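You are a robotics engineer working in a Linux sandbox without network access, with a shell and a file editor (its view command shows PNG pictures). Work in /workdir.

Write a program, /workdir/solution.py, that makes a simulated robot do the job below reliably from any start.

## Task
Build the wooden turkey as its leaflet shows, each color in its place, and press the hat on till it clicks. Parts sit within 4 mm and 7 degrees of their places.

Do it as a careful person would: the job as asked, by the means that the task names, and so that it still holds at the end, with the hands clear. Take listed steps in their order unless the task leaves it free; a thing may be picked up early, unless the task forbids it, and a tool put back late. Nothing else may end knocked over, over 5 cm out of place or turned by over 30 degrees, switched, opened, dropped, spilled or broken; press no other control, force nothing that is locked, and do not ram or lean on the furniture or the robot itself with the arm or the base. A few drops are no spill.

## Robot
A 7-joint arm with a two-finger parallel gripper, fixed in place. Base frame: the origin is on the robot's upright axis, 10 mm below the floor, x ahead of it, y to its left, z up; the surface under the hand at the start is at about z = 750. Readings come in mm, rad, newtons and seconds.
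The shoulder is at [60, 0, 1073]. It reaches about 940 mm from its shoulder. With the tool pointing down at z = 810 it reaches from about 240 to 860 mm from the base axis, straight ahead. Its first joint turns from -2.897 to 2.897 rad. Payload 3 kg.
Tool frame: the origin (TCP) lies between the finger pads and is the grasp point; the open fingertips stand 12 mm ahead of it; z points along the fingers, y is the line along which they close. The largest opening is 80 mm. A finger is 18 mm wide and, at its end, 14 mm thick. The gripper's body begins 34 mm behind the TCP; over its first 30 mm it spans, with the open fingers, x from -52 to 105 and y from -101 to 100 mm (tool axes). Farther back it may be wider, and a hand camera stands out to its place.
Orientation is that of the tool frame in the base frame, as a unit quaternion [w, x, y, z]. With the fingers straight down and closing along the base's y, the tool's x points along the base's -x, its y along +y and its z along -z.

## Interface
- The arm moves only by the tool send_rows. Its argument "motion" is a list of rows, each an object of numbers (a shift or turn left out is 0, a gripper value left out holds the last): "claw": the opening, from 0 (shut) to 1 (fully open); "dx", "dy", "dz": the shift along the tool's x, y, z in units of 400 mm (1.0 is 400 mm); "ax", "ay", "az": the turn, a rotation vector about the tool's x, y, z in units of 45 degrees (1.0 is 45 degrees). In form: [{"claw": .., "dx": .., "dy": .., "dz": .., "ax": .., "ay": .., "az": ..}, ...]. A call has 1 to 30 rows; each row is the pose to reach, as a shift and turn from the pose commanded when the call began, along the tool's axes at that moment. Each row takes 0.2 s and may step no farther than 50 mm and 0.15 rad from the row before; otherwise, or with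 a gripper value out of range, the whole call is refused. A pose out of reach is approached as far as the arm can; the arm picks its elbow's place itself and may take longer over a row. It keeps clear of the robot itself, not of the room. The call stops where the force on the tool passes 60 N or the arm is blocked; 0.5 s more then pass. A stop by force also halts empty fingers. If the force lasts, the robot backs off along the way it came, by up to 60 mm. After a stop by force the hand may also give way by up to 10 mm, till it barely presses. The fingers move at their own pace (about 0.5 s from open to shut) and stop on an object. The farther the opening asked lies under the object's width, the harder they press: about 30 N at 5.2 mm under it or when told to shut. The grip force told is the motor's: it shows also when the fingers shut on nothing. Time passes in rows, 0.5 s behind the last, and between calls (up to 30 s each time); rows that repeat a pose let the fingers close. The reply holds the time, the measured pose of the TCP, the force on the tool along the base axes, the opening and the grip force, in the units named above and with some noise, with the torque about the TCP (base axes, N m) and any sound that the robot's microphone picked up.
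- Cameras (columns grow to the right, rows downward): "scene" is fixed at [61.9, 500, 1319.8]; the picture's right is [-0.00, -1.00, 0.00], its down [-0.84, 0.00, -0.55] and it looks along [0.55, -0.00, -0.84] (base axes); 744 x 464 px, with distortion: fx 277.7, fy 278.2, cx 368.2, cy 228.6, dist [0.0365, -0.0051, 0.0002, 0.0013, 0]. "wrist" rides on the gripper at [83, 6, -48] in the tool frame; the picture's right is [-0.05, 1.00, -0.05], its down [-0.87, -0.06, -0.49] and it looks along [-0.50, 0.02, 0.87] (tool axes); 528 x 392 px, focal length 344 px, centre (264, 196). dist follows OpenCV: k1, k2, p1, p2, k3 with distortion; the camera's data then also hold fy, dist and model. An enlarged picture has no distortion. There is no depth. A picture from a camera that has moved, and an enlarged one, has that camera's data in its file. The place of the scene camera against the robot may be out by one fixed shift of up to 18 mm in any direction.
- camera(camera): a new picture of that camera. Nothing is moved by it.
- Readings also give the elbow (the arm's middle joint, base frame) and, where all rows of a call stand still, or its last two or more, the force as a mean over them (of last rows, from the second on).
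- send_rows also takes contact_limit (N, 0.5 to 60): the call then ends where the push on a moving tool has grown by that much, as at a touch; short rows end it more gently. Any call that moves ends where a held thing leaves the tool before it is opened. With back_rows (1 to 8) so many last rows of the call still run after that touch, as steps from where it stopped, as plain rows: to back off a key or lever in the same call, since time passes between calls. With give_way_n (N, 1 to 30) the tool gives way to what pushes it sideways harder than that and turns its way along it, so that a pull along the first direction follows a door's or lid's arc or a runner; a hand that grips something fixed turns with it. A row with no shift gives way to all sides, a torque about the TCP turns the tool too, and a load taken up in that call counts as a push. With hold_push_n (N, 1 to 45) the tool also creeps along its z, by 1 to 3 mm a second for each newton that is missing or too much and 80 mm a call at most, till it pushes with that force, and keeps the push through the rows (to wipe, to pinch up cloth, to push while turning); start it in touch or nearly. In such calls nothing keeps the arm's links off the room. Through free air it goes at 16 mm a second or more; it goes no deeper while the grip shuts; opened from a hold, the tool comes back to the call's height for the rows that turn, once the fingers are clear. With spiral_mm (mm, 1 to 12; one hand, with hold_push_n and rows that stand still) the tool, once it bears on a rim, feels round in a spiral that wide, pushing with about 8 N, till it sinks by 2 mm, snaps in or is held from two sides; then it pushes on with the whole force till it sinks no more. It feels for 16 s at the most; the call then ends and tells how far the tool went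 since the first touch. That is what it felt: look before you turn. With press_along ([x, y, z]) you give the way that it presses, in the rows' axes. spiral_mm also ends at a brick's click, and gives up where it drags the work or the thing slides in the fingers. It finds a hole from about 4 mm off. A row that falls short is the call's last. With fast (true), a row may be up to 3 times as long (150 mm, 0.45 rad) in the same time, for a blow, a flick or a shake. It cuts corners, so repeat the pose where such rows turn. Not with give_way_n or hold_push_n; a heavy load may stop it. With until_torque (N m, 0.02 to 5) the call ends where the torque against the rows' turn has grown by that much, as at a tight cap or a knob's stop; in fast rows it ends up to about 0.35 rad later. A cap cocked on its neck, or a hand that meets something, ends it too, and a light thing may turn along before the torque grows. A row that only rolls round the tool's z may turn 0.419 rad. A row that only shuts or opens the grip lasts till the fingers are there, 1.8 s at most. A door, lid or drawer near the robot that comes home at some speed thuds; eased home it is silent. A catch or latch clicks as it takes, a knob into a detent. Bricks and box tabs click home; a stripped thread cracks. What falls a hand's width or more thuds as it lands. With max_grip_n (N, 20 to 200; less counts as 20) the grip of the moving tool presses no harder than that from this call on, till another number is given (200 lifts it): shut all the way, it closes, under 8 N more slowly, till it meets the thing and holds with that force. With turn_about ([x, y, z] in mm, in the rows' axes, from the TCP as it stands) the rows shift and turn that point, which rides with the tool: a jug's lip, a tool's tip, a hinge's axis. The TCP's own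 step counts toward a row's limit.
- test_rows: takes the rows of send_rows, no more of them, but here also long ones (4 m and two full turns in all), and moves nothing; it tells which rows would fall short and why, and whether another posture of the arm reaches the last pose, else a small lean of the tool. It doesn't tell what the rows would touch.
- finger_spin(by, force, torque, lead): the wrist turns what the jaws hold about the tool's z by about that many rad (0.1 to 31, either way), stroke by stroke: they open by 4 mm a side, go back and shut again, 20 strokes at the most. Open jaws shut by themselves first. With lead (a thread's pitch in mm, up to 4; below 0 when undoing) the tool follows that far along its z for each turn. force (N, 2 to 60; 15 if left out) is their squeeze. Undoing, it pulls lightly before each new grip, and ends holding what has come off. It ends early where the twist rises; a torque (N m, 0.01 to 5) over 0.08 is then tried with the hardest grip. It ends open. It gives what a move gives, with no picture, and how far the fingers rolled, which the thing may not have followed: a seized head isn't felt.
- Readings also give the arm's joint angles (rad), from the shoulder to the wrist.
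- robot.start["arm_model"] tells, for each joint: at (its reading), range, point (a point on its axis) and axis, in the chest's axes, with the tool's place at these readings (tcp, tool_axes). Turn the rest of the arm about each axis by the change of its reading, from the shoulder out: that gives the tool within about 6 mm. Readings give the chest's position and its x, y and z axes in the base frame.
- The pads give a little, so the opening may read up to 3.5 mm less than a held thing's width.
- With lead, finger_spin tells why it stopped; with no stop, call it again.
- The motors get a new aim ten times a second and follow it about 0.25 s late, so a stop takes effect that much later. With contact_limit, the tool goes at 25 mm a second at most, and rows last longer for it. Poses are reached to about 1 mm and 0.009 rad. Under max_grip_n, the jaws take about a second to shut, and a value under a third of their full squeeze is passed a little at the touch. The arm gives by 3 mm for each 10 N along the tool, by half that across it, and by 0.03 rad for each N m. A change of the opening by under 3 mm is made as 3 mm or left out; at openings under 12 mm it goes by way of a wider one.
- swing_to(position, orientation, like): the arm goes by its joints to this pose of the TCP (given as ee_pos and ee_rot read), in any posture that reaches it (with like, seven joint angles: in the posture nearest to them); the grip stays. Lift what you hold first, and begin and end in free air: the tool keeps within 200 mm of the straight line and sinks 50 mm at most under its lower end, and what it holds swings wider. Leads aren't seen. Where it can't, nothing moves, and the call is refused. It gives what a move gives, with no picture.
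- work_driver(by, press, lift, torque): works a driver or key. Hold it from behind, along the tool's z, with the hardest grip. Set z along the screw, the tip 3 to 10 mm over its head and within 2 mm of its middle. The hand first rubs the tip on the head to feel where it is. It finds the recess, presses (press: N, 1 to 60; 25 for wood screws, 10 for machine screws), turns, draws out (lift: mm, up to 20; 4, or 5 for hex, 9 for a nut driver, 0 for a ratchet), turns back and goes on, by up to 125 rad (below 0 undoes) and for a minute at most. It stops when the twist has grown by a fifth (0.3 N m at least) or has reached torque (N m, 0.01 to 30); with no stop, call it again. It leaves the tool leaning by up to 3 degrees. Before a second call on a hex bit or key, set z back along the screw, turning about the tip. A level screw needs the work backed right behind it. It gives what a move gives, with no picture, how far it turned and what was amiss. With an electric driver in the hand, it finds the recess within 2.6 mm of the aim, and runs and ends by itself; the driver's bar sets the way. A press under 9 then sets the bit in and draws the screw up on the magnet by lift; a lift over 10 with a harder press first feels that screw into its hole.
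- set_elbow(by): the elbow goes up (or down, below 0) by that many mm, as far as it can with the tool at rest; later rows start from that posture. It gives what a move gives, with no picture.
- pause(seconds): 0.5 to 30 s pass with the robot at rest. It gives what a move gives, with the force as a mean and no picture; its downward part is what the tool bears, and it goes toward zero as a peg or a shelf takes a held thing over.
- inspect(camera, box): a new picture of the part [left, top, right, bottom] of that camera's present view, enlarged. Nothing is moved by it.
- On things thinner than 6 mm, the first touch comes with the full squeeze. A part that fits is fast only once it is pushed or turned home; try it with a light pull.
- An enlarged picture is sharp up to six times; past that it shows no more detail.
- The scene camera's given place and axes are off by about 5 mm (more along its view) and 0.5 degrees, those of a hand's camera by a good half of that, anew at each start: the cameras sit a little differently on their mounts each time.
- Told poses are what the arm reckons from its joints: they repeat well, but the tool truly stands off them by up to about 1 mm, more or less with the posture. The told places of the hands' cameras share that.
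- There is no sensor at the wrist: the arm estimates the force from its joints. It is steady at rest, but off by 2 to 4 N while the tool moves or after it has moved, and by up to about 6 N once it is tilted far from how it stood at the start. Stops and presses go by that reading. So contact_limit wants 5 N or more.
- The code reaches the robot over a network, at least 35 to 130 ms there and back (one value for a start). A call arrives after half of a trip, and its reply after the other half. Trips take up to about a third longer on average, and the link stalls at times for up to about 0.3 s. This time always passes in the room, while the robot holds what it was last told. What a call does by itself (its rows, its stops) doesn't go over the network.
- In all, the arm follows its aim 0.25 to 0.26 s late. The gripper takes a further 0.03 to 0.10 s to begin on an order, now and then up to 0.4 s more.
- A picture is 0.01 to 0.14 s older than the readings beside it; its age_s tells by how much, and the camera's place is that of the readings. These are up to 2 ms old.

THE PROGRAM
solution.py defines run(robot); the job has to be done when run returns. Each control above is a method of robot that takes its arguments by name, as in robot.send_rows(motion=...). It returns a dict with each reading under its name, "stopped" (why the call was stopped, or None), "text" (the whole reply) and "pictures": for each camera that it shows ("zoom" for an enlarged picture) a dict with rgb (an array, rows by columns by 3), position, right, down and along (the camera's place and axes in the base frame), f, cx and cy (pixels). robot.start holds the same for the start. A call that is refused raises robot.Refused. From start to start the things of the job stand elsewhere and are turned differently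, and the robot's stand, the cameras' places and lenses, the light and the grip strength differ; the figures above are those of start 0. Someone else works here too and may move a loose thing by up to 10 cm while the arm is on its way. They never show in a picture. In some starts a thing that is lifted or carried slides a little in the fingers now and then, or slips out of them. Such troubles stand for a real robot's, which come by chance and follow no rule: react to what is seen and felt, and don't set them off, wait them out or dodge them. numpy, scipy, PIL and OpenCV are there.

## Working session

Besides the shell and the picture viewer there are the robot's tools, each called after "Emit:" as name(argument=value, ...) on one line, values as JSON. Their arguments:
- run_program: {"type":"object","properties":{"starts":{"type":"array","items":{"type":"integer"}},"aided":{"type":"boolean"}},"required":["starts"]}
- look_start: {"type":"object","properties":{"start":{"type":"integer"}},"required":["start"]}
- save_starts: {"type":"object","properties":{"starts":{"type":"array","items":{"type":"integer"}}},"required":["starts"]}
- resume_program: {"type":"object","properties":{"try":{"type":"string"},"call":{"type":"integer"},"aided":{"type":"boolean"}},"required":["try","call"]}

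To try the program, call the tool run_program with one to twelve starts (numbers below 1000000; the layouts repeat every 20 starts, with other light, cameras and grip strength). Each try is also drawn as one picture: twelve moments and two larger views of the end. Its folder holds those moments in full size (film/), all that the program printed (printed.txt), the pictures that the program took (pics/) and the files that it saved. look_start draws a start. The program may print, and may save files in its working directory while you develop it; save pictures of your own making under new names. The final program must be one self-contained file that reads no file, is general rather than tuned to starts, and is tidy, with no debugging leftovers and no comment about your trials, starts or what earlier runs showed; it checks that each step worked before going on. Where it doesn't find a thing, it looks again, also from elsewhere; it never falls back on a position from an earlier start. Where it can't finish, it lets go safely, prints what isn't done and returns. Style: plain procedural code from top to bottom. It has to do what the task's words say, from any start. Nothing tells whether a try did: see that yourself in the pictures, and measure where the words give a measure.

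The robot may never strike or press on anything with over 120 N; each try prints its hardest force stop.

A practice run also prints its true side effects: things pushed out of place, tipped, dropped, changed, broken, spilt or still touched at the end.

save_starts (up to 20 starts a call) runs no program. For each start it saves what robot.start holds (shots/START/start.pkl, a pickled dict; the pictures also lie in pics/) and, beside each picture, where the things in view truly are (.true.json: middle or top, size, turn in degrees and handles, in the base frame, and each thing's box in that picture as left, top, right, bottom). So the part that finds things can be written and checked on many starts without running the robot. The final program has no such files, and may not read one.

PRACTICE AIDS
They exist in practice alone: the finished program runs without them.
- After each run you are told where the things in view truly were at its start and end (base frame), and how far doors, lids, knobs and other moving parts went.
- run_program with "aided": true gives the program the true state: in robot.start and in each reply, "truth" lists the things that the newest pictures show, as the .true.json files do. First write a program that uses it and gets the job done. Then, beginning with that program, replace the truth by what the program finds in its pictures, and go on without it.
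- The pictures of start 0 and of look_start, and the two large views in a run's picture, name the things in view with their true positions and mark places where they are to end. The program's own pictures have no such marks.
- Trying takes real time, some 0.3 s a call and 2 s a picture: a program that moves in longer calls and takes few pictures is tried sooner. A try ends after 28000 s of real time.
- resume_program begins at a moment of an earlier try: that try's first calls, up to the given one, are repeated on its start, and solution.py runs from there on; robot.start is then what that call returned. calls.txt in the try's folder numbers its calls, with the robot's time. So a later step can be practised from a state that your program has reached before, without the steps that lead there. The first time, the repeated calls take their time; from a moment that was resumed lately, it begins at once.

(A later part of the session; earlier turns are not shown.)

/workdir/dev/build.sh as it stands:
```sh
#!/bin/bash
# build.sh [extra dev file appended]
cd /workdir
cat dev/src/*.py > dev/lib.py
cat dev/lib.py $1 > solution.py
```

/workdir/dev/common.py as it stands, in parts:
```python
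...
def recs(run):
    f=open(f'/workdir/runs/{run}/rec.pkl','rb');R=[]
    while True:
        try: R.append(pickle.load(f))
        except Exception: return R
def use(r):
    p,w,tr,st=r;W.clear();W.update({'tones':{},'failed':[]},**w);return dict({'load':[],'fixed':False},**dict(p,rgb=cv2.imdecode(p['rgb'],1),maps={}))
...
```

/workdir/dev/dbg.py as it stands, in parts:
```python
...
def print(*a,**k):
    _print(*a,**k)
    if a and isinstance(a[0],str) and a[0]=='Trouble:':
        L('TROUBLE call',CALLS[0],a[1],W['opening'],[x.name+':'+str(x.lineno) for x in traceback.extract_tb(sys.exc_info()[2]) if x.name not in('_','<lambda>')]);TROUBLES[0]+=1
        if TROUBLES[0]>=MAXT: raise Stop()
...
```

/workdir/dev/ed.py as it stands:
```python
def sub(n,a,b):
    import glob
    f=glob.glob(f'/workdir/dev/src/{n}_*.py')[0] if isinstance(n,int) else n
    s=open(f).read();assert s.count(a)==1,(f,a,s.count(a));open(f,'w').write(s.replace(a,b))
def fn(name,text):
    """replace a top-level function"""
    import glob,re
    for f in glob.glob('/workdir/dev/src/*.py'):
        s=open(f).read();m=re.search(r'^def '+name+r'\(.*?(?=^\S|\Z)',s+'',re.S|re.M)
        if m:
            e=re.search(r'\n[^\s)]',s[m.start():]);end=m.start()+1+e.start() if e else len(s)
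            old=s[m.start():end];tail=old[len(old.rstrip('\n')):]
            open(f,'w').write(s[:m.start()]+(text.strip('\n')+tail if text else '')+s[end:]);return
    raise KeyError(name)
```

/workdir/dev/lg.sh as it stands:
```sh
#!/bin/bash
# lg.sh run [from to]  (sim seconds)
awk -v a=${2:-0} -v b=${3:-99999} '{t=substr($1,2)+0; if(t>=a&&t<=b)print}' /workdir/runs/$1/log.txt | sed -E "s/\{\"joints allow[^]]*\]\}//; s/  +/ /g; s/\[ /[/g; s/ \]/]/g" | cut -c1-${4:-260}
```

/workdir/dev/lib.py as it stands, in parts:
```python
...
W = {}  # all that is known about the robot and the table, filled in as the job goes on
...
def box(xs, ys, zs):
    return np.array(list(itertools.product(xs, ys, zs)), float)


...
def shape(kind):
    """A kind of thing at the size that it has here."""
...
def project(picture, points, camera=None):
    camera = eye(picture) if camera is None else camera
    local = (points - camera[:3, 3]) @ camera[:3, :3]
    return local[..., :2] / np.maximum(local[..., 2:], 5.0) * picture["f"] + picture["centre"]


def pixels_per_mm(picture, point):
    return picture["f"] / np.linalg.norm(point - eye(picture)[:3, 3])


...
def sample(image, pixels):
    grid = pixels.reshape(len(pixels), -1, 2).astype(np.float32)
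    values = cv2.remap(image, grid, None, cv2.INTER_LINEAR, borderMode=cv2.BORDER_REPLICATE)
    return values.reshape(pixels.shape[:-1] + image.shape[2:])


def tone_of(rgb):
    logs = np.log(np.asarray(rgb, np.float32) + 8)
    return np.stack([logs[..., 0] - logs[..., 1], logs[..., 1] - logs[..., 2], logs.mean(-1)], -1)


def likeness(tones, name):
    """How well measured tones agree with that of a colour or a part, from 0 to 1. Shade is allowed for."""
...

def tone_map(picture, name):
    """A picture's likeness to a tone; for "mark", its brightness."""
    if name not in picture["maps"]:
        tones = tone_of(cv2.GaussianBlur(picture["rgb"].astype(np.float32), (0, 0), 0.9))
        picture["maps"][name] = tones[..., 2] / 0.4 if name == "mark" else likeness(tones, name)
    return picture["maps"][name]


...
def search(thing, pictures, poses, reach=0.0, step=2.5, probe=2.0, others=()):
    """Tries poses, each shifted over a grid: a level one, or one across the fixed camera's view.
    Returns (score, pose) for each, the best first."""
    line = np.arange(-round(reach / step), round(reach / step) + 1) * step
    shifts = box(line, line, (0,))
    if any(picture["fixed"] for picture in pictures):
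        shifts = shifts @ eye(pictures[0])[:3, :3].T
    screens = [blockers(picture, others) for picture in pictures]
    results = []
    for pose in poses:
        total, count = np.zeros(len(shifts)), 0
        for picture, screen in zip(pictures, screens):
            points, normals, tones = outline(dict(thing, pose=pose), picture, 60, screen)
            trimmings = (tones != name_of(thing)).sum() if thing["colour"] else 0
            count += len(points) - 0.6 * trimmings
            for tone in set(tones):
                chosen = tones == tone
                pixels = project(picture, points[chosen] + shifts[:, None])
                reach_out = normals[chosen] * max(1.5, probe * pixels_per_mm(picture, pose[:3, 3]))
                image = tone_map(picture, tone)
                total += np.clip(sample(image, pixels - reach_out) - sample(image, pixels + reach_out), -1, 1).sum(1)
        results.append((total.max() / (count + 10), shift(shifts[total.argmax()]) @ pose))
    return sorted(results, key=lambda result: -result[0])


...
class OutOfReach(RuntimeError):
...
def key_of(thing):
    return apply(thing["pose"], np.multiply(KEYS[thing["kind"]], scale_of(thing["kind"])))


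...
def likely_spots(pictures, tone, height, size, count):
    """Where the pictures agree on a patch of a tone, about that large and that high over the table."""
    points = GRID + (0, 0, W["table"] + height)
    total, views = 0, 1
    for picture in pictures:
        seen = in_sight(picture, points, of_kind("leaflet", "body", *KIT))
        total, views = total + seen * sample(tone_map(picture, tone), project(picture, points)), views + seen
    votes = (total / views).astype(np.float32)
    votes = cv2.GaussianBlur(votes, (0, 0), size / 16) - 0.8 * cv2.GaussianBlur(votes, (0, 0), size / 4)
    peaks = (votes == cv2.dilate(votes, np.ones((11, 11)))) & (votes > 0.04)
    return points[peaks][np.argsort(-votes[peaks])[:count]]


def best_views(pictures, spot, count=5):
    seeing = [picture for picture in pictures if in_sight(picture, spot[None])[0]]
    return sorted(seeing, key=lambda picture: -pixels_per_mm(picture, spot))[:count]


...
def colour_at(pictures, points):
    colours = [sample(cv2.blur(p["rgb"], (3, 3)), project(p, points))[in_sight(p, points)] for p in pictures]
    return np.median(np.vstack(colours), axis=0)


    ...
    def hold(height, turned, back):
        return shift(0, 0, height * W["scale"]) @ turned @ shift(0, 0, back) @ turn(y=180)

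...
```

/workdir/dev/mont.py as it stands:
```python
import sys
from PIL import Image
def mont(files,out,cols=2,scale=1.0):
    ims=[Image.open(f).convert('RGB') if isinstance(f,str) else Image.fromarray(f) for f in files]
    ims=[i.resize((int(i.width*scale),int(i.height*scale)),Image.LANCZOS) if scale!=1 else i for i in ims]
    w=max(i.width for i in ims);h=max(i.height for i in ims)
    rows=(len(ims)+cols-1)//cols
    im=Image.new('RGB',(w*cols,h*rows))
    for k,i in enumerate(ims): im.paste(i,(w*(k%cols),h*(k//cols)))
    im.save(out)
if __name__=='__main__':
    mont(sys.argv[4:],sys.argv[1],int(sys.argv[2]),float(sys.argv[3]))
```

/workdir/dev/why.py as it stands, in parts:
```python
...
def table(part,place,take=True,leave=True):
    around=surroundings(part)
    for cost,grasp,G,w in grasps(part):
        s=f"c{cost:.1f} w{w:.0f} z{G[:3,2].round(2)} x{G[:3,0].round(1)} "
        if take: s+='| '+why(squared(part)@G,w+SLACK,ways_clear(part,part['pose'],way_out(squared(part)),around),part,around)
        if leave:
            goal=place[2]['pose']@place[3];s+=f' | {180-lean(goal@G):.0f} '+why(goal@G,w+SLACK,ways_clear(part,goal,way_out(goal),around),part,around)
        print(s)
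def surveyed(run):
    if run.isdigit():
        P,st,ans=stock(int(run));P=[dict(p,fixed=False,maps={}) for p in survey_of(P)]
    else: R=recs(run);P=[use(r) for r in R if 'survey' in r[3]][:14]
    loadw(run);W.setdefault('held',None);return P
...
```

```bash
cd /workdir; grep -E "EXAM|FETCH|PUT|PUSHBODY [0-9]|TROUBLE|MEASURE|UNSURE" runs/035_start108/log.txt | tail -42 | sed -E "s/  +/ /g" | cut -c1-230; echo; grep -B6 -A3 TROUBLE runs/035_start115/log.txt | sed -E "s/  +/ /g" | cut -c1-230
```

```text
[658|81] FETCH call 451 dark wing cost 3.0 w 36.2 tilt 31 to body
[678|81] PUT call 464 dark wing cost 3.0 to body
[681|81] TROUBLE call 465 the dark wing slipped out of the fingers 0.0 ['run:1923', 'build:1864', 'advance:1798', 'put:1711', 'travel:772', 'swing:743', 'note:685']
[804|152] EXAMINE dark wing 148 [0.85, 0.85, 0.85, 0.13, 0.12] [ 0.1 0.7 0.4 0.3 -0.1 -0.2] at [743. 211.8 783.4] lean 0.2
[847|185] FETCH call 553 dark wing cost 4.0 w 6.0 tilt 15 to holder
[866|185] PUT call 568 dark wing cost 4.0 to holder
[904|191] EXAMINE dark wing 159 [0.84, 0.84, 0.84, 0.06, 0.18] [ 0.1 -0.6 -2.3 0.3 -0.1 -0.2] at [ 12.8 539.1 783.7] lean 0.2
[904|195] FETCH call 590 dark wing cost 2.8 w 36.2 tilt 31 to body
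[925|195] PUT call 603 dark wing cost 2.8 to body
[966|197] EXAMINE dark wing 168 [0.92, 0.92, 0.08, 0.92, 0.3] [-0.5 0. 0. -0. 0.8 0. ] at [584.2 269.2 751.9] lean 90.0
[1010|236] FETCH call 640 dark wing cost 8.8 w 35.3 tilt 13 to holder
[1030|236] PUT call 655 dark wing cost 8.8 to holder
[1066|237] EXAMINE dark wing 179 [0.84, 0.84, 0.84, 0.08, 0.22] [ 0.7 -0.8 -2.7 0.4 0. -0.3] at [ 12.7 539.1 783.4] lean 0.2
[1066|240] FETCH call 678 dark wing cost 1.6 w 35.7 tilt 11 to body
[1087|240] PUT call 691 dark wing cost 1.6 to body
[1142|244] EXAMINE brown head 192 [0.95, 0.95, 0.95, 0.95] [ 0.9 -0.1 0.2 -0.1 -0.6 2. ] at [603.5 134. 763.1] lean 83.2
[1163|250] FETCH call 739 brown head cost 5.9 w 21.6 tilt 26 to holder
[1184|250] PUT call 754 brown head cost 5.9 to holder
[1224|252] EXAMINE brown head 203 [0.86, 0.86, 0.07] [ 0.1 0.5 -2.5 -0.4 0.1 0.3] at [ 10.5 536. 797.7] lean 0.1
[1224|254] FETCH call 778 brown head cost 0.5 w 35.9 tilt 10 to body
[1244|255] PUT call 791 brown head cost 0.5 to body
[1304|260] EXAMINE black hat 216 [0.79, 0.79, 0.8, 0.3, 0.3] [-0.2 -0.1 0.3 0.5 -0.3 -3. ] at [563.4 19.8 762.2] lean 0.2
[1304|260] FETCH call 827 black hat cost 0.0 w 24.7 tilt 0 to head
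[1322|261] PUT call 840 black hat cost 0.0 to head
[1376|265] EXAMINE orange pumpkin 228 [0.95, 0.95, 0.94, 0.54, 0.59] [ 0.4 0.8 0.7 0.5 -0.3 0.1] at [108.3 443.5 767. ] lean 0.0
[1376|271] FETCH call 872 orange pumpkin cost 3.3 w 6.2 tilt 16 to peg
[1400|271] PUT call 885 orange pumpkin cost 3.3 to peg
[1403|271] TROUBLE call 887 the orange pumpkin slipped out of the fingers 0.0 ['run:1923', 'build:1864', 'advance:1798', 'put:1711', 'travel:772', 'swing:743', 'note:685']
[1502|280] EXAMINE orange pumpkin 256 [0.93, 0.93, 0.93, 0.51, 0.69] [ 0.6 0.3 0.1 0.4 -0.6 1.4] at [187.9 462.9 766.8] lean 0.1
[1502|284] FETCH call 964 orange pumpkin cost 3.4 w 39.9 tilt 30 to peg
[1523|285] PUT call 977 orange pumpkin cost 3.4 to peg
[1561|286] EXAMINE white pumpkin 264 [0.9, 0.9, 0.9, 0.55, 0.68] [ 1. -0.1 -0.1 0.3 -1.1 0.8] at [483. 148.4 766.9] lean 0.2
[1561|291] FETCH call 1003 white pumpkin cost 3.6 w 6.7 tilt 16 to peg
[1584|291] PUT call 1016 white pumpkin cost 3.6 to peg
[1587|291] TROUBLE call 1018 the white pumpkin slipped out of the fingers 0.0 ['run:1923', 'build:1864', 'advance:1798', 'put:1711', 'travel:772', 'swing:743', 'note:685']
[1686|300] EXAMINE white pumpkin 292 [0.91, 0.91, 0.91, 0.57, 0.66] [ 0.4 0.3 -0.5 0.8 -0.8 1.3] at [500.1 222.3 766.7] lean 0.0
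[1686|304] FETCH call 1096 white pumpkin cost 3.5 w 6.7 tilt 16 to peg
[1708|305] PUT call 1109 white pumpkin cost 3.5 to peg
[1712|305] TROUBLE call 1112 the white pumpkin slipped out of the fingers 0.0 ['run:1923', 'build:1864', 'advance:1798', 'put:1711', 'travel:774', 'move:703', 'try_move:699', 'note:685']
[1816|314] EXAMINE white pumpkin 320 [0.76, 0.76, 0.77, 0.56, 0.6] [ 0.1 0.1 -0.8 0.5 0.6 11.7] at [320.4 533.1 758.8] lean 0.9
[1816|315] FETCH call 1193 white pumpkin cost 5.6 w 6.1 tilt 16 to peg
[1836|315] PUT call 1207 white pumpkin cost 5.6 to peg

[790|101] follow dark wing [140, 141, 142, 143] [0.88, 0.88] [ 0. -0.5 -0.5 -0.2 -2.6 -1.5] 
[790|101] ADV call 526
[802|102] EXAMINE brown head 146 [0.93, 0.93, 0.93, 0.72] [-0.8 0.2 -0.2 1. 0.4 -1.6] at [694.9 -46.7 762.1] lean 82.6
[827|111] FETCH call 546 brown head cost 4.4 w 36.6 tilt 27 to holder
[836|112] follow brown head [150] [0.84, 0.84] [-0.3 0.2 0.3 0. 0.1 -0.7] 
[839|112] follow brown head [151] [0.79, 0.79] [ 0. 0.1 0.3 0. -0. -0.1] 
[844|112] TROUBLE call 557 the fingers missed the brown head 32.0 ['run:1923', 'build:1864', 'advance:1796', 'fetch:1546']
[906|114] BODY 169 [0.84, 0.81, 0.47, 0.4] [-0.2 -0.1 0. -0. -0. 0. ]
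[926|114] follow body [170, 171, 172, 173] [0.85, 0.85] [-0. -0. -0.2 -0. 0. -0. ] 
[926|114] follow red large [170, 171, 172, 173] [0.96, 0.95] [-0.4 0.1 0.2 0.2 2.7 1. ] 
```

```bash
cd /workdir; dev/lg.sh 035_start108 655 682; dev/lg.sh 035_start108 1376 1404; dev/lg.sh 035_start108 1561 1588;  dev/lg.sh 035_start108 1686 1713; dev/lg.sh 035_start108 1816 1870; sed -n '883,888p;1108,1113p' runs/035_start108/calls.txt | cut -c1-200; cat dev/show.py
```

```text
[658|77] EXAMINE dark wing 120 [0.82, 0.82, 0.82, 0.12, 0.13] [-0.3 0. -1.1 0.4 -0.1 0.2] at [597.6 75.2 783.4] lean 0.1
[658|81] FETCH call 451 dark wing cost 3.0 w 36.2 tilt 31 to body
[666|81] follow dark wing [121] [0.93, 0.93] [-0.4 0.8 0.4 -0.5 -0.1 -0.] 
[669|81] follow dark wing [122] [0.94, 0.94] [-0.2 0.2 0. -0.2 0. -0.3] 
[678|81] hold 123 [0.94, 0.94, 0.94, 0.63] [0.2 -0. 0. -0.4 0.6 0.4] w 35.5 
[678|81] PUT call 464 dark wing cost 3.0 to body
[681|81] TROUBLE call 465 the dark wing slipped out of the fingers 0.0 ['run:1923', 'build:1864', 'advance:1798', 'put:1711', 'travel:772', 'swing:743', 'note:685']
[1376|265] EXAMINE orange pumpkin 228 [0.95, 0.95, 0.94, 0.54, 0.59] [0.4 0.8 0.7 0.5 -0.3 0.1] at [108.3 443.5 767.] lean 0.0
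[1376|271] FETCH call 872 orange pumpkin cost 3.3 w 6.2 tilt 16 to peg
[1388|271] follow orange pumpkin [229] [0.97, 0.97] [0.1 0.7 -0. 0.9 0.4 -0.4] 
[1391|271] follow orange pumpkin [230] [0.96, 0.96] [-0.1 0.2 -0.1 0.8 0.1 -0.1] 
[1400|271] hold 231 [0.9, 0.9, 0.9, 0.71] [0.2 -0.4 0.6 -0.8 -0.4 0.2] w 5.9 
[1400|271] PUT call 885 orange pumpkin cost 3.3 to peg
[1403|271] TROUBLE call 887 the orange pumpkin slipped out of the fingers 0.0 ['run:1923', 'build:1864', 'advance:1798', 'put:1711', 'travel:772', 'swing:743', 'note:685']
[1561|286] EXAMINE white pumpkin 264 [0.9, 0.9, 0.9, 0.55, 0.68] [1. -0.1 -0.1 0.3 -1.1 0.8] at [483. 148.4 766.9] lean 0.2
[1561|291] FETCH call 1003 white pumpkin cost 3.6 w 6.7 tilt 16 to peg
[1572|291] follow white pumpkin [265] [0.78, 0.78] [0.3 0. 0.1 0.5 -0.2 0.7] 
[1575|291] follow white pumpkin [266] [0.7, 0.7] [0.2 -0. 0. 0.4 -0.9 -0.6] 
[1584|291] hold 267 [0.8, 0.8, 0.8, 0.38] [-0. -0.7 0.7 -0.5 -0.1 0.] w 6.1 
[1584|291] PUT call 1016 white pumpkin cost 3.6 to peg
[1587|291] TROUBLE call 1018 the white pumpkin slipped out of the fingers 0.0 ['run:1923', 'build:1864', 'advance:1798', 'put:1711', 'travel:772', 'swing:743', 'note:685']
[1686|300] EXAMINE white pumpkin 292 [0.91, 0.91, 0.91, 0.57, 0.66] [0.4 0.3 -0.5 0.8 -0.8 1.3] at [500.1 222.3 766.7] lean 0.0
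[1686|304] FETCH call 1096 white pumpkin cost 3.5 w 6.7 tilt 16 to peg
[1696|305] follow white pumpkin [293] [0.76, 0.76] [0.7 -0.1 0.4 0.4 -0.3 -0.3] 
[1699|305] follow white pumpkin [294] [0.7, 0.7] [0.2 0.1 -0.2 0.4 -1. -0.1] 
[1708|305] hold 295 [0.73, 0.73, 0.73, 0.4] [0.1 -0.4 0.7 -0.3 -0.1 0.1] w 6.1 
[1708|305] PUT call 1109 white pumpkin cost 3.5 to peg
[1712|305] TROUBLE call 1112 the white pumpkin slipped out of the fingers 0.0 ['run:1923', 'build:1864', 'advance:1798', 'put:1711', 'travel:774', 'move:703', 'try_move:699', 'note:685']
[1816|314] EXAMINE white pumpkin 320 [0.76, 0.76, 0.77, 0.56, 0.6] [0.1 0.1 -0.8 0.5 0.6 11.7] at [320.4 533.1 758.8] lean 0.9
[1816|315] FETCH call 1193 white pumpkin cost 5.6 w 6.1 tilt 16 to peg
[1825|315] follow white pumpkin [321] [0.8, 0.8] [-0.1 0.1 0.3 -0. -0.2 -0.5] 
[1828|315] follow white pumpkin [322] [0.78, 0.78] [0.4 0.1 0. 0.8 -0. 0.5] 
[1836|315] hold 323 [0.71, 0.72, 0.73, 0.56] [-0.3 -1. 0.4 -0.9 0.4 0.1] w 5.9 
[1836|315] PUT call 1207 white pumpkin cost 5.6 to peg
[1842|315] hold 324 [0.92, 0.92, 0.92, 0.84] [0.2 0.7 -0.1 0.8 -0.2 -0.1] w 5.9 
[1842|315] follow body [324] [0.87, 0.87] [-0.6 0.3 -0.3 0. -0. -0.2] 
[1848|316] hold 325 [0.68, 0.68, 0.69, 0.64] [0. 0. 0. 0. 0. -0.] w 5.9 
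[1848|316] follow body [324, 325] [0.81, 0.81] [-0. 0. 0.2 0. -0. 0.] 
[1855|316] mv [0.7 0.4 2.1] F [-1.5 -2.5 4.9] None 
[1855|316] set_in True [0.6 0.6 1.1] 
[1855|316] release F [-1.5 -2.5 4.9]
883 1398.8 s send_rows
884 1399.9 s pause
885 1399.9 s inspect
886 1401.4 s send_rows
887 1402.8 s swing_to
888 1404.3 s pause
1108 1707.5 s pause
1109 1707.5 s inspect
1110 1709.2 s send_rows
1111 1710.9 s swing_to
1112 1712.0 s send_rows
1113 1713.5 s pause
# show.py run cols scale n n n... : pictures with the overlay of the state before the fit (negative n: no overlay)
from common import *
R=recs(sys.argv[1]);ims=[]
for a in sys.argv[4:]:
    n=abs(int(a));p=use(R[n]);th=[t for t in known_things() if t['kind'] not in('leaflet','rack')]
    im=draw(p,[],1)
    if a[0]!='-':
      for t in th:
        X,_,_=outline(t,p,80,blockers(p,[o for o in th if o is not t]))
        for q in project(p,X): cv2.circle(im,tuple(np.int32(q*16)),12,(0,255,0),-1,shift=4)
    cv2.putText(im,f"{n} {R[n][3][-2]}/{R[n][3][-1]}",(4,16),0,.5,(255,255,0),1);ims.append(im)
mont(ims,'view/s.png',int(sys.argv[2]),float(sys.argv[3]))
```

```bash
cd /workdir; cat dev/slides.py; for r in runs/035_*; do echo $r $(grep -c FETCH $r/log.txt) "unsure:" $(grep -c "hold.*UNSURE" $r/log.txt) "slipped:" $(grep -c "slipped" $r/log.txt) "stem:" $(grep -E "FETCH.*pumpkin" $r/log.txt | awk '{printf "%s/%s ", $10,$12}'); done; grep -h "hold.*UNSURE" runs/035_*/log.txt | sed -E "s/  +/ /g" | cut -c1-150
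```

```text
import re,glob,sys,numpy as np
n=0
for f in sorted(sum([glob.glob(f'runs/{a}*/log.txt') for a in sys.argv[1:]],[])):
    L=open(f).read().split('\n');o=[]
    for l in L:
        if 'FETCH' in l: k=0;name=' '.join(l.split()[4:6]);w=l.split(' w ')[1].split()[0];n+=1;seen=0
        m=re.search(r'hold \d+ \[.*?\] \[(.*?)\]',l)
        if m and 'name' in dir():
            v=np.array(m[1].split(),float);k+=1
            if 'UNSURE' in l and not seen: seen=1;o.append(f"{name} w{w} #{k} {v.round().astype(int).tolist()}".replace(', ',','))
    if o: print(f[5:-8],'; '.join(o))
print(n)
runs/035_start100 16 unsure: 0 slipped: 0 stem: 5.9/16 5.5/16
runs/035_start101 17 unsure: 0 slipped: 0 stem: 6.5/16 6.5/16 6.1/16
runs/035_start102 6 unsure: 1 slipped: 0 stem:
runs/035_start103 16 unsure: 1 slipped: 0 stem: 39.6/30 38.3/35
runs/035_start104 16 unsure: 0 slipped: 0 stem: 6.1/16 5.4/16
runs/035_start105 17 unsure: 3 slipped: 0 stem: 36.9/30 6.5/16
runs/035_start106 17 unsure: 0 slipped: 0 stem: 5.9/16 5.7/16
runs/035_start108 22 unsure: 0 slipped: 4 stem: 6.2/16 39.9/30 6.7/16 6.7/16 6.1/16
runs/035_start112 15 unsure: 5 slipped: 0 stem: 5.9/16 5.7/16
runs/035_start115 17 unsure: 1 slipped: 0 stem: 6.0/16 5.6/16
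runs/035_start118 16 unsure: 0 slipped: 0 stem: 5.9/16 6.3/16
runs/035_start119 3 unsure: 0 slipped: 1 stem:
[388|118] hold 65 [0.7, 0.91, 0.91, 0.63] [ -0.7 0.1 -18.1 0. 0.3 -0.4] w 4.7 UNSURE
[1145|125] hold 190 [0.61, 0.61, 0.62, 0.38] [-0.3 -3. -0.8 -3.6 1.7 -0.2] w 38.1 UNSURE
[192|46] hold 38 [0.94, 0.93, 0.93, 0.43] [ 1.9 0.4 0.8 1.5 -1.6 -0.7] w 43.0 UNSURE
[202|47] hold 41 [0.86, 0.9, 0.86, 0.38] [ 4.1 0.4 -0.4 0.6 -2.6 0.3] w 42.4 UNSURE
[223|63] hold 43 [0.93, 0.93, 0.93, 0.89] [ 0. -0. 0. 0. 0. 0.] w 42.4 UNSURE
[553|73] hold 96 [0.95, 0.93, 0.94, 0.51] [-0.8 12.1 0.6 8.9 0.7 -0.1] w 31.1 UNSURE
[640|81] hold 110 [0.8, 0.79, 0.81, 0.73] [-2.8 0.2 -0.3 -0. 1.7 -0. ] w 4.8 UNSURE
[939|108] hold 158 [0.86, 0.85, 0.86, 0.29] [-0.2 -3. -5.5 -4. 0.3 -0. ] w 19.1 UNSURE
[952|110] hold 161 [0.74, 0.65, 0.76, 0.27] [ 0.5 1.6 -1.3 -2.6 0.6 -0.2] w 18.5 UNSURE
[960|111] hold 163 [0.8, 0.8, 0.8, 0.43] [-0.2 1.3 -0.2 -0.1 -0.1 0.1] w 18.5 UNSURE
[158|48] hold 34 [0.91, 0.91, 0.91, 0.59] [-0.5 0.1 0.4 1.3 0.2 -1.3] w 43.6 UNSURE
```

```bash
cd /workdir; python dev/show.py 035_start108 3 0.8 -230 -231 -267 -295 -323 -324
```

```text
(no output)
```

View /workdir/view/s.png

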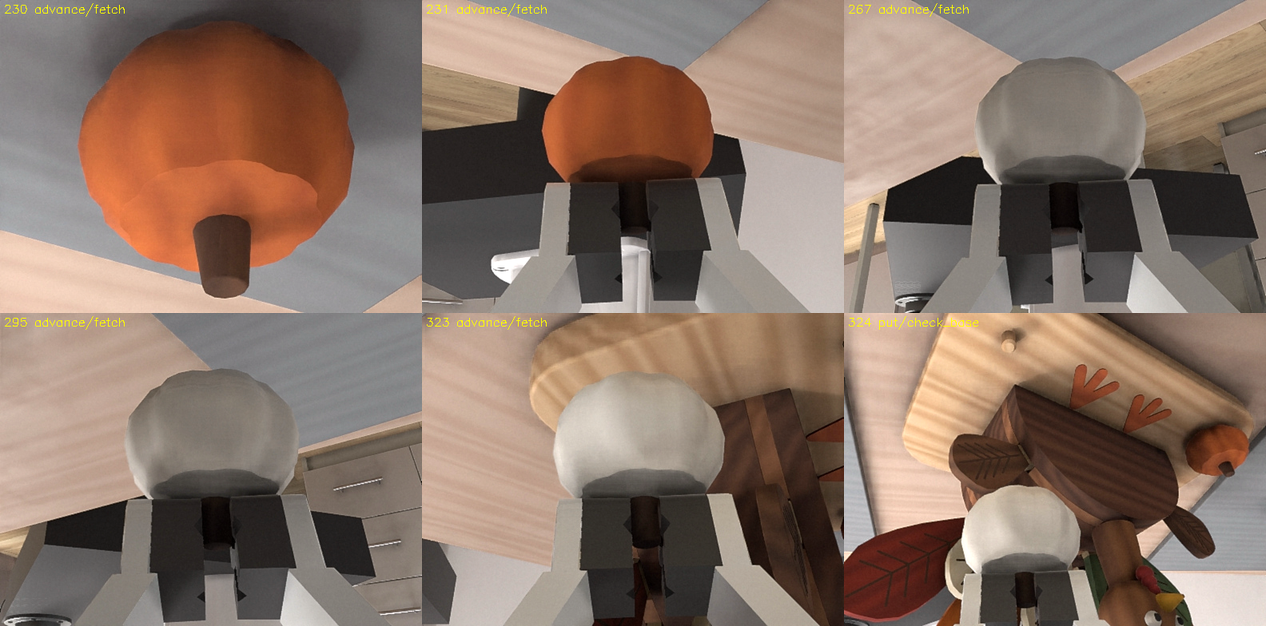

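```bash
cd /workdir; grep -E "find |CAL" runs/035_start102/log.txt | sed -E "s/  +/ /g" | cut -c1-120 | head -60; sed -n 20,60p dev/common.py; cat dev/t_find.py; cat dev/t_tone.py
```

```text
[9|4] find body None 0.6 (array([657., 114., 784.]), 0)
[18|5] find leaflet None 0.91 (array([880., 150., 876.]), 0)
[18|9] find body None 0.53 (array([654., 113., 784.]), 0)
[48|10] CAL 0.96
[48|11] CAL 0.39
[91|12] find rack None 0.75 (array([ 631., -186., 746.]), 0)
[91|14] find rack None 0.71 (array([464., 400., 746.]), 0)
[91|14] find leaflet None 0.96 (array([882., 149., 873.]), 0)
[91|15] find large red 0.75 (array([589., 347., 806.]), 1)
[91|15] find large red 0.74 (array([466., 442., 806.]), 1)
[91|15] find large orange 0.77 (array([570., 425., 807.]), 1)
[91|16] find large orange 0.73 (array([485., 363., 807.]), 2)
[91|16] find large yellow 0.71 (array([551., 504., 806.]), 2)
[91|17] find small green 0.77 (array([ 753., -241., 789.]), 1)
[91|17] find small green 0.73 (array([693., -88., 788.]), 0)
[91|26] find small cream 0.36 (array([319., 337., 747.]), 90)
[91|35] find small cream 0.3 False
[91|42] find head brown 0.65 (array([ 636., -397., 752.]), 82)
[91|43] find wing dark 0.71 (array([ 632., -144., 779.]), 1)
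[91|43] find wing dark 0.73 (array([ 538., -289., 780.]), 0)
[91|43] find hat black 0.77 (array([ 700., -256., 759.]), 1)
[91|49] find pumpkin orange 0.58 (array([368., 317., 764.]), 0)
[91|49] find pumpkin white 0.74 (array([ 593., -254., 765.]), 1)
[91|58] find small cream 0.36 (array([319., 337., 747.]), 90)
[91|68] find small cream 0.3 False
[609|134] find small cream 0.5 (array([344., 466., 788.]), 0)
[609|142] find small cream 0.33 (array([ 464., -155., 745.]), 83)
[796|164] find small cream 0.31 (array([ 463., -145., 741.]), 87)
[913|182] find small cream 0.3 False
[1016|200] find small cream 0.32 (array([ 464., -155., 746.]), 83)
[1133|216] find small cream 0.32 (array([ 463., -146., 740.]), 89)
[1248|233] find small cream 0.3 False
[1351|249] find small cream 0.33 (array([ 465., -155., 741.]), 86)
[1466|265] find small cream 0.31 (array([ 463., -144., 740.]), 88)
[1581|281] find small cream 0.36 (array([319., 336., 746.]), 82)
[1696|296] find small cream 0.33 (array([ 465., -156., 742.]), 86)
[1810|312] find small cream 0.32 (array([ 463., -145., 740.]), 88)
[1926|328] find small cream 0.35 (array([320., 333., 747.]), 81)
[2042|345] find small cream 0.33 (array([ 464., -155., 746.]), 83)
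[2157|361] find small cream 0.31 (array([ 463., -144., 741.]), 87)
[2273|380] find small cream 0.3 False
def true_pose(t): return shift(t['centre'][0],t['centre'][1],t['foot_top_z'][0])@turn(z=t['yaw'])
def ortho(P,F,hx,hy,res=1.0,rows=300):
    X=np.stack(np.meshgrid(np.arange(-hx,hx+1e-6,res),-np.arange(-hy,hy+1e-6,res)),-1);X=np.dstack([X,np.zeros(X.shape[:2])]);X=apply(F,X)
    best=np.full(X.shape[:2],-1.);im=np.zeros(X.shape[:2]+(3,),np.uint8)
    for p in P:
        u=project(p,X);ok=in_frame(p,u)&(u[...,1]<rows);w=unit(eye(p)[:3,3]-X)@F[:3,2]*ok
        v=cv2.remap(p['rgb'],u.astype(np.float32),None,cv2.INTER_CUBIC);m=(w>best)&ok;im[m]=v[m];best[m]=w[m]
    return im
def load(s):
    tr,o,st=pickle.load(open(f'/workdir/runs/010_start{s}/survey.pkl','rb'));reset()
    body,w=pickle.load(open(f'/workdir/dev/cal_{s}.pkl','rb'));W.update(w)
    return tr,[picture_from(x[2],x[1],80) for x in o],body
import glob
def stock(s):
    f=sorted(glob.glob(f'/workdir/runs/*_start{s}/stock.pkl'))[-1];REC,st,w,ans=pickle.load(open(f,'rb'))
    W.clear();W.update(w)
    return [dict(p,rgb=cv2.imdecode(p['rgb'],1),tool=T,joints=q,load=[]) for p,T,q in REC],st,ans
def survey_of(P):
    z=[abs(p['f']-W['lens']['f'])>1 for p in P];i=z.index(True);return [p for p,k in zip(P[i:],z[i:]) if not k]
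def recs(run):
    f=open(f'/workdir/runs/{run}/rec.pkl','rb');R=[]
    while True:
        try: R.append(pickle.load(f))
        except Exception: return R
def use(r):
    p,w,tr,st=r;W.clear();W.update({'tones':{},'failed':[]},**w);return dict({'load':[],'fixed':False},**dict(p,rgb=cv2.imdecode(p['rgb'],1),maps={}))
def state(run,call):
    W.clear();W.update(tones={},failed=[]);W.update(pickle.load(open(f'/workdir/runs/{run}/w_{call}.pkl','rb')));[v.update(rgb=np.zeros(v['rgb'],np.uint8)) for v in W.get('lenses',{}).values()]
def dpose(a,b):
    d=inverse(a)@b;return np.r_[d[:3,3],np.degrees(rotation_vector(d))].round(1)
from why import *
RUNS=ALL+['024_start63','024_start72','024_start79']+[f'026_start{n}' for n in (60,62,64,70)]+['025_start65','025_start66']
for run in (RUNS[int(sys.argv[1])::2] if sys.argv[1] in '01' else sys.argv[1:]):
    P=surveyed(run);n=int(run.split('start')[-1]);old={id(p):p['pose'] for p in W['parts']};m0=[p['merit'] for p in W['parts']]
    for p in W['parts']: p['pose']=None
    for t in W['things']: t.setdefault('seat',None)
    W['tones']={};find_racks(P);o=[];find_parts(P)
    for p in W['parts']:
        same=[old[id(q)] for q in W['parts'] if name_of(q)==name_of(p) and old[id(q)] is not None]
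        d=min([np.linalg.norm(middle_of(p)-middle_of(dict(p,pose=s))) for s in same],default=999) if p['pose'] is not None else -1
        o.append(f"{p['merit']:.2f}"[1:]+('' if 0<=d<4 else f'!{d:.0f}'))
    print(n,*o,f"{np.mean([p['merit'] for p in W['parts']])-np.mean(m0):+.2f}",flush=True)
from why import *
import collections
T=collections.defaultdict(list)
for run in ALL+['024_start63','024_start72','024_start79']+[f'026_start{n}' for n in (60,62,64,70)]+['025_start65','025_start66']:
    P=surveyed(run)
    for t in W['parts']+[W['body']]:
        if t['pose'] is None: continue
        k=key_of(t);V=best_views(P,k)
        if not V: continue
        try: T[name_of(t)].append(tone_of(colour_at(V,k+box((-3,3),(-3,3),(0,))))-W['neutral'])
        except Exception: pass
    T['table'].append(W['table tone']-W['neutral'])
for k,v in T.items():
    v=np.array(v);h=np.degrees(np.arctan2(v[:,1],v[:,0]));s=np.hypot(v[:,0],v[:,1]);q=(0,10,50,90,100)
    print(f"{k:15}",np.median(v,0),'hue',np.percentile(h,q).round(),'str',np.percentile(s,q),'br',np.percentile(v[:,2],q))
im=np.full((800,800,3),255,np.uint8);C={'red':(200,0,0),'orange':(255,120,0),'yellow':(200,180,0),'green':(0,150,0),'cream':(0,180,220),'brown':(150,80,30),'dark':(60,0,90),'black':(0,0,0),'white':(170,170,170),'body':(255,0,255),'table':(0,0,255)}
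def px(t): return int(200+t[0]*500),int(650-t[1]*500)
for k,v in T.items():
    for t in v: cv2.circle(im,px(t),2+2*('pumpkin' in k),C[k.split()[0]],1 if 'pumpkin' in k else -1)
for k,t in TONES.items(): cv2.putText(im,'+'+k,(px(t)[0]-5,px(t)[1]+4),0,.4,(0,0,0))
mont([im],'view/s.png',1,1)
```

```bash
cd /workdir; python dev/show.py 035_start102 3 0.8 -12 -13 -14 -25 -24 -23
```

```text
(no output)
```

View /workdir/view/s.png

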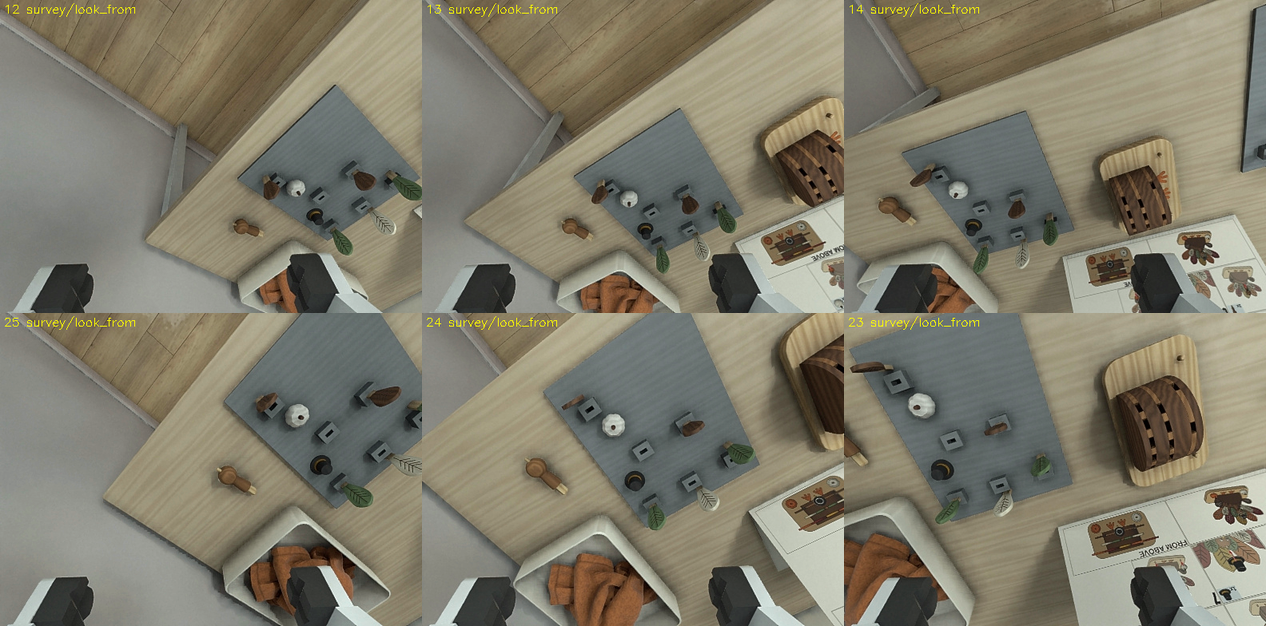

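```bash
cd /workdir; sed -n 30,70p dev/why.py; cat > dev/t_cream.py <<'EOF'
from why import *
RUNS=sorted(x[5:] for x in glob.glob('runs/035_*')+glob.glob('runs/032_*')+glob.glob('runs/027_*'))
for run in RUNS:
    P=surveyed(run);o=[]
    cs=[t for t in W['parts'] if t['colour']=='cream']
    ks=[key_of(t) for t in cs if t['pose'] is not None]
    if run.endswith('102'): ks=[np.array([752,-154,804.]),np.array([344,467,804.])]
    for k in ks:
        V=best_views(P,k)
        o.append(tone_of(colour_at(V,k+box((-3,0,3),(-3,0,3),(-4,0,4))))-W['neutral'])
    print(run[4:],'table',W['table tone']-W['neutral'],*o,[round(float(t['merit']),2) for t in cs],'min other',round(float(min(t['merit'] for t in W['parts'] if t['colour']!='cream')),2))
EOF
python dev/t_cream.py
```

```text
        if posture_for(raised(h,h[2,3]+50),j) is None or posture_for(h,j) is None: return tag+' reach'
        for k,p in enumerate([shift(way/2)@tool]+[raised(h,h[2,3]+r) for r in (0,25,50)]):
            if hand_room(p,op,around)<=1.5: return f'{tag}{k} '+culprit(p,op,part)
def table(part,place,take=True,leave=True):
    around=surroundings(part)
    for cost,grasp,G,w in grasps(part):
        s=f"c{cost:.1f} w{w:.0f} z{G[:3,2].round(2)} x{G[:3,0].round(1)} "
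        if take: s+='| '+why(squared(part)@G,w+SLACK,ways_clear(part,part['pose'],way_out(squared(part)),around),part,around)
        if leave:
            goal=place[2]['pose']@place[3];s+=f' | {180-lean(goal@G):.0f} '+why(goal@G,w+SLACK,ways_clear(part,goal,way_out(goal),around),part,around)
        print(s)
def surveyed(run):
    if run.isdigit():
        P,st,ans=stock(int(run));P=[dict(p,fixed=False,maps={}) for p in survey_of(P)]
    else: R=recs(run);P=[use(r) for r in R if 'survey' in r[3]][:14]
    loadw(run);W.setdefault('held',None);return P
ALL='021_start43 022_start40 021_start41 022_start42 022_start44 50 51 52 53 54 55 56 57 58 59'.split()
start81 table [0.13 0.32 0.26] [ 0.06  0.17 -0.04] [0.07 0.19 0.15] [0.69, 0.6] min other 0.59
start87 table [0.14 0.16 0.27] [0.07 0.17 0.24] [0.07 0.15 0.14] [0.67, 0.56] min other 0.64
start88 table [0.09 0.31 0.16] [0.05 0.16 0.15] [0.03 0.15 0.18] [0.69, 0.69] min other 0.59
start89 table [0.18 0.25 0.32] [0.08 0.17 0.38] [0.05 0.16 0.46] [0.66, 0.65] min other 0.47
start90 table [0.13 0.29 0.38] [0.07 0.16 0.15] [0.07 0.16 0.18] [0.78, 0.64] min other 0.54
start91 table [0.16 0.26 0.4 ] [0.09 0.18 0.25] [0.11 0.21 0.16] [0.77, 0.64] min other 0.76
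start93 table [0.06 0.34 0.34] [0.06 0.14 0.05] [0.07 0.15 0.25] [0.69, 0.62] min other 0.59
start94 table [0.16 0.19 0.2 ] [0.08 0.14 0.09] [0.07 0.14 0.04] [0.7, 0.63] min other 0.65
start95 table [0.1  0.24 0.28] [0.06 0.13 0.13] [0.07 0.15 0.11] [0.57, 0.55] min other 0.67
start96 table [0.18 0.17 0.23] [0.09 0.13 0.1 ] [0.07 0.15 0.31] [0.7, 0.63] min other 0.56
start97 table [0.16 0.28 0.29] [0.07 0.15 0.17] [0.08 0.15 0.09] [0.76, 0.67] min other 0.65Traceback (most recent call last):
  File "/workdir/dev/t_cream.py", line 4, in <module>
    P=surveyed(run);o=[]
  File "/workdir/dev/why.py", line 45, in surveyed
    loadw(run);W.setdefault('held',None);return P
    ~~~~~^^^^^
  File "/workdir/dev/why.py", line 5, in loadw
    else: w=pickle.load(open(f'runs/{s}/w0.pkl','rb'));ans=w['ans']
                        ~~~~^^^^^^^^^^^^^^^^^^^^^^^^^
FileNotFoundError: [Errno 2] No such file or directory: 'runs/032_start98/w0.pkl'
```

```bash
cd /workdir; sed -i "s#^RUNS=.*#RUNS=sorted(x[5:] for x in glob.glob('runs/035_*'))#" dev/t_cream.py; python dev/t_cream.py; python dev/show.py 035_start102 3 0.8 -111 -112 -113 -114 -51 -52
```

```text
start100 table [0.07 0.45 0.11] [0.03 0.17 0.21] [0.02 0.14 0.29] [0.65, 0.57] min other 0.57
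start101 table [0.16 0.17 0.12] [0.08 0.18 0.03] [0.11 0.2  0.2 ] [0.7, 0.63] min other 0.56
start102 table [0.08 0.18 0.26] [0.05 0.14 0.01] [0.05 0.14 0.13] [0.36, 0.3] min other 0.58
start103 table [0.12 0.21 0.24] [ 0.04  0.16 -0.07] [0.03 0.15 0.03] [0.63, 0.57] min other 0.56
start104 table [0.09 0.44 0.28] [0.06 0.16 0.16] [ 0.06  0.17 -0.14] [0.7, 0.71] min other 0.63
start105 table [0.15 0.26 0.28] [0.06 0.14 0.35] [ 0.11  0.2  -0.  ] [0.68, 0.66] min other 0.71
start106 table [0.08 0.4  0.31] [0.05 0.17 0.05] [ 0.07  0.17 -0.09] [0.81, 0.79] min other 0.64
start108 table [0.13 0.13 0.18] [0.04 0.15 0.07] [0.05 0.15 0.04] [0.58, 0.68] min other 0.66
start112 table [0.17 0.31 0.12] [ 0.09  0.17 -0.02] [ 0.09  0.16 -0.04] [0.75, 0.64] min other 0.67
start115 table [0.12 0.25 0.27] [0.07 0.13 0.04] [0.08 0.14 0.04] [0.7, 0.68] min other 0.62
start118 table [0.13 0.39 0.24] [0.04 0.14 0.29] [0.04 0.15 0.22] [0.64, 0.62] min other 0.6
start119 table [0.15 0.23 0.26] [0.06 0.17 0.06] [0.08 0.16 0.11] [0.73, 0.72] min other 0.69
```

View /workdir/view/s.png

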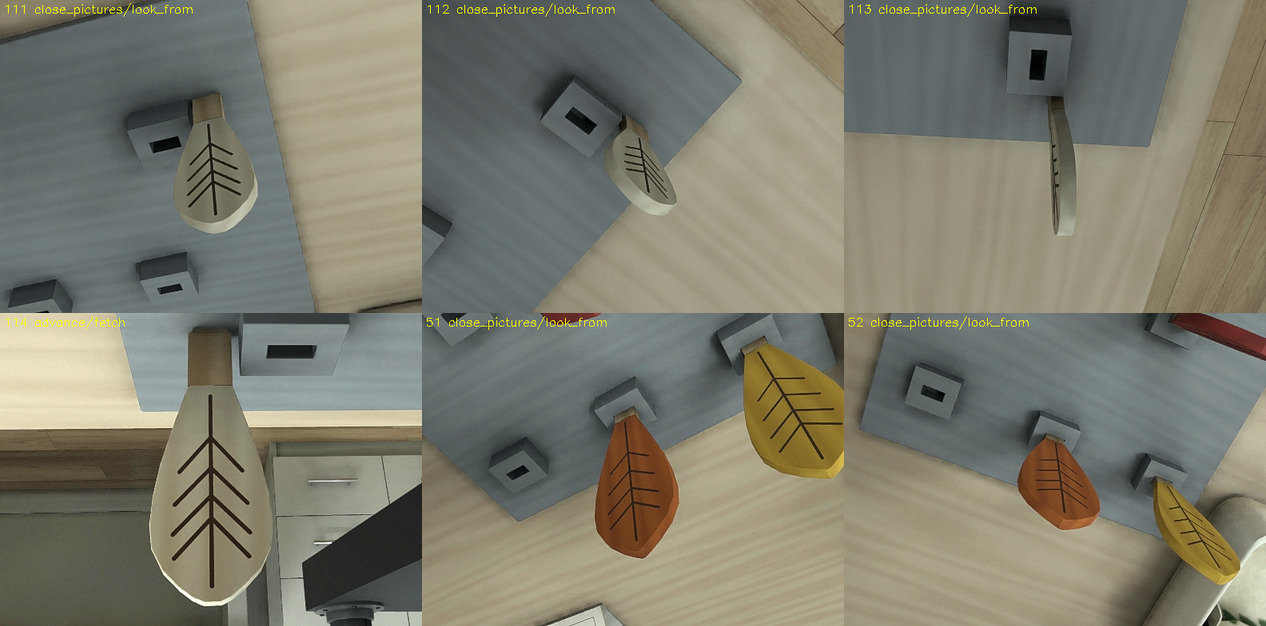

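```bash
cd /workdir/dev; cat > /tmp/e.py <<'EOF'
from ed import *
fn('tone_map','''
def veined(picture, scale):
    """Where a picture, at so many pixels per mm, shows a mesh of fine dark lines on cream, from 0 to 1."""
    def shaped(image, how, width):
        size = 2 * max(1, round(width * scale / 2)) + 1
        return cv2.morphologyEx(image, how, cv2.getStructuringElement(cv2.MORPH_ELLIPSE, (size, size)))

    shrink = min(1, 1.5 / scale)
    image = cv2.resize(picture["rgb"], None, fx=shrink, fy=shrink, interpolation=cv2.INTER_AREA)
    scale *= shrink
    filled = tone_of(shaped(image, cv2.MORPH_CLOSE, 4.5))
    lines = np.clip((filled - tone_of(image))[..., 2] / 0.2 - 0.7, 0, 1) * np.sqrt(likeness(filled, "cream"))
    mesh = shaped(shaped(lines, cv2.MORPH_CLOSE, 9), cv2.MORPH_ERODE, 5)
    return cv2.resize(cv2.blur(shaped(mesh, cv2.MORPH_DILATE, 11), (3, 3)), picture["rgb"].shape[1::-1])


def tone_map(picture, name, scale):
    """A picture's likeness to a tone; for "mark", its brightness. Veins tell cream from a pale table."""
    if name not in picture["maps"]:
        tones = tone_of(cv2.GaussianBlur(picture["rgb"].astype(np.float32), (0, 0), 0.9))
        picture["maps"][name] = tones[..., 2] / 0.4 if name == "mark" else likeness(tones, name)
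        if name.startswith("cream"):
            picture["maps"][name] += veined(picture, scale)
    return picture["maps"][name]
''')
sub(2,'''            for tone in set(tones):
                chosen = tones == tone
                pixels = project(picture, points[chosen] + shifts[:, None])
                reach_out = normals[chosen] * max(1.5, probe * pixels_per_mm(picture, pose[:3, 3]))
                image = tone_map(picture, tone)
''','''            scale = pixels_per_mm(picture, pose[:3, 3])
            for tone in set(tones):
                chosen, image = tones == tone, tone_map(picture, tone, scale)
                pixels = project(picture, points[chosen] + shifts[:, None])
                reach_out = normals[chosen] * max(1.5, probe * scale)
''')
sub(4,'''        total, views = total + seen * sample(tone_map(picture, tone), project(picture, points)), views + seen
''','''        image = tone_map(picture, tone, picture["f"] / 400)
        total, views = total + seen * sample(image, project(picture, points)), views + seen
''')
EOF
PYTHONPATH=$PYTHONPATH:. python /tmp/e.py; cd ..; dev/build.sh dev/dbg.py
cat > /tmp/v.py <<'EOF'
import sys;sys.path.insert(0,'dev')
from why import *
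R=recs('035_start102');ims=[]
for n,s in ((12,.86),(14,.86),(24,.86),(19,.86),(111,None),(112,None)):
    p=use(R[n]);W['neutral']=R[111][1]['neutral']
    s=s or p['f']/240
    v=veined(p,s);im=p['rgb'].copy();im[...,2]=np.clip(im[...,2]+v*200,0,255);ims.append(im)
mont(ims,'view/s.png',3,.8)
EOF
python /tmp/v.py
```

```text
(no output)
```

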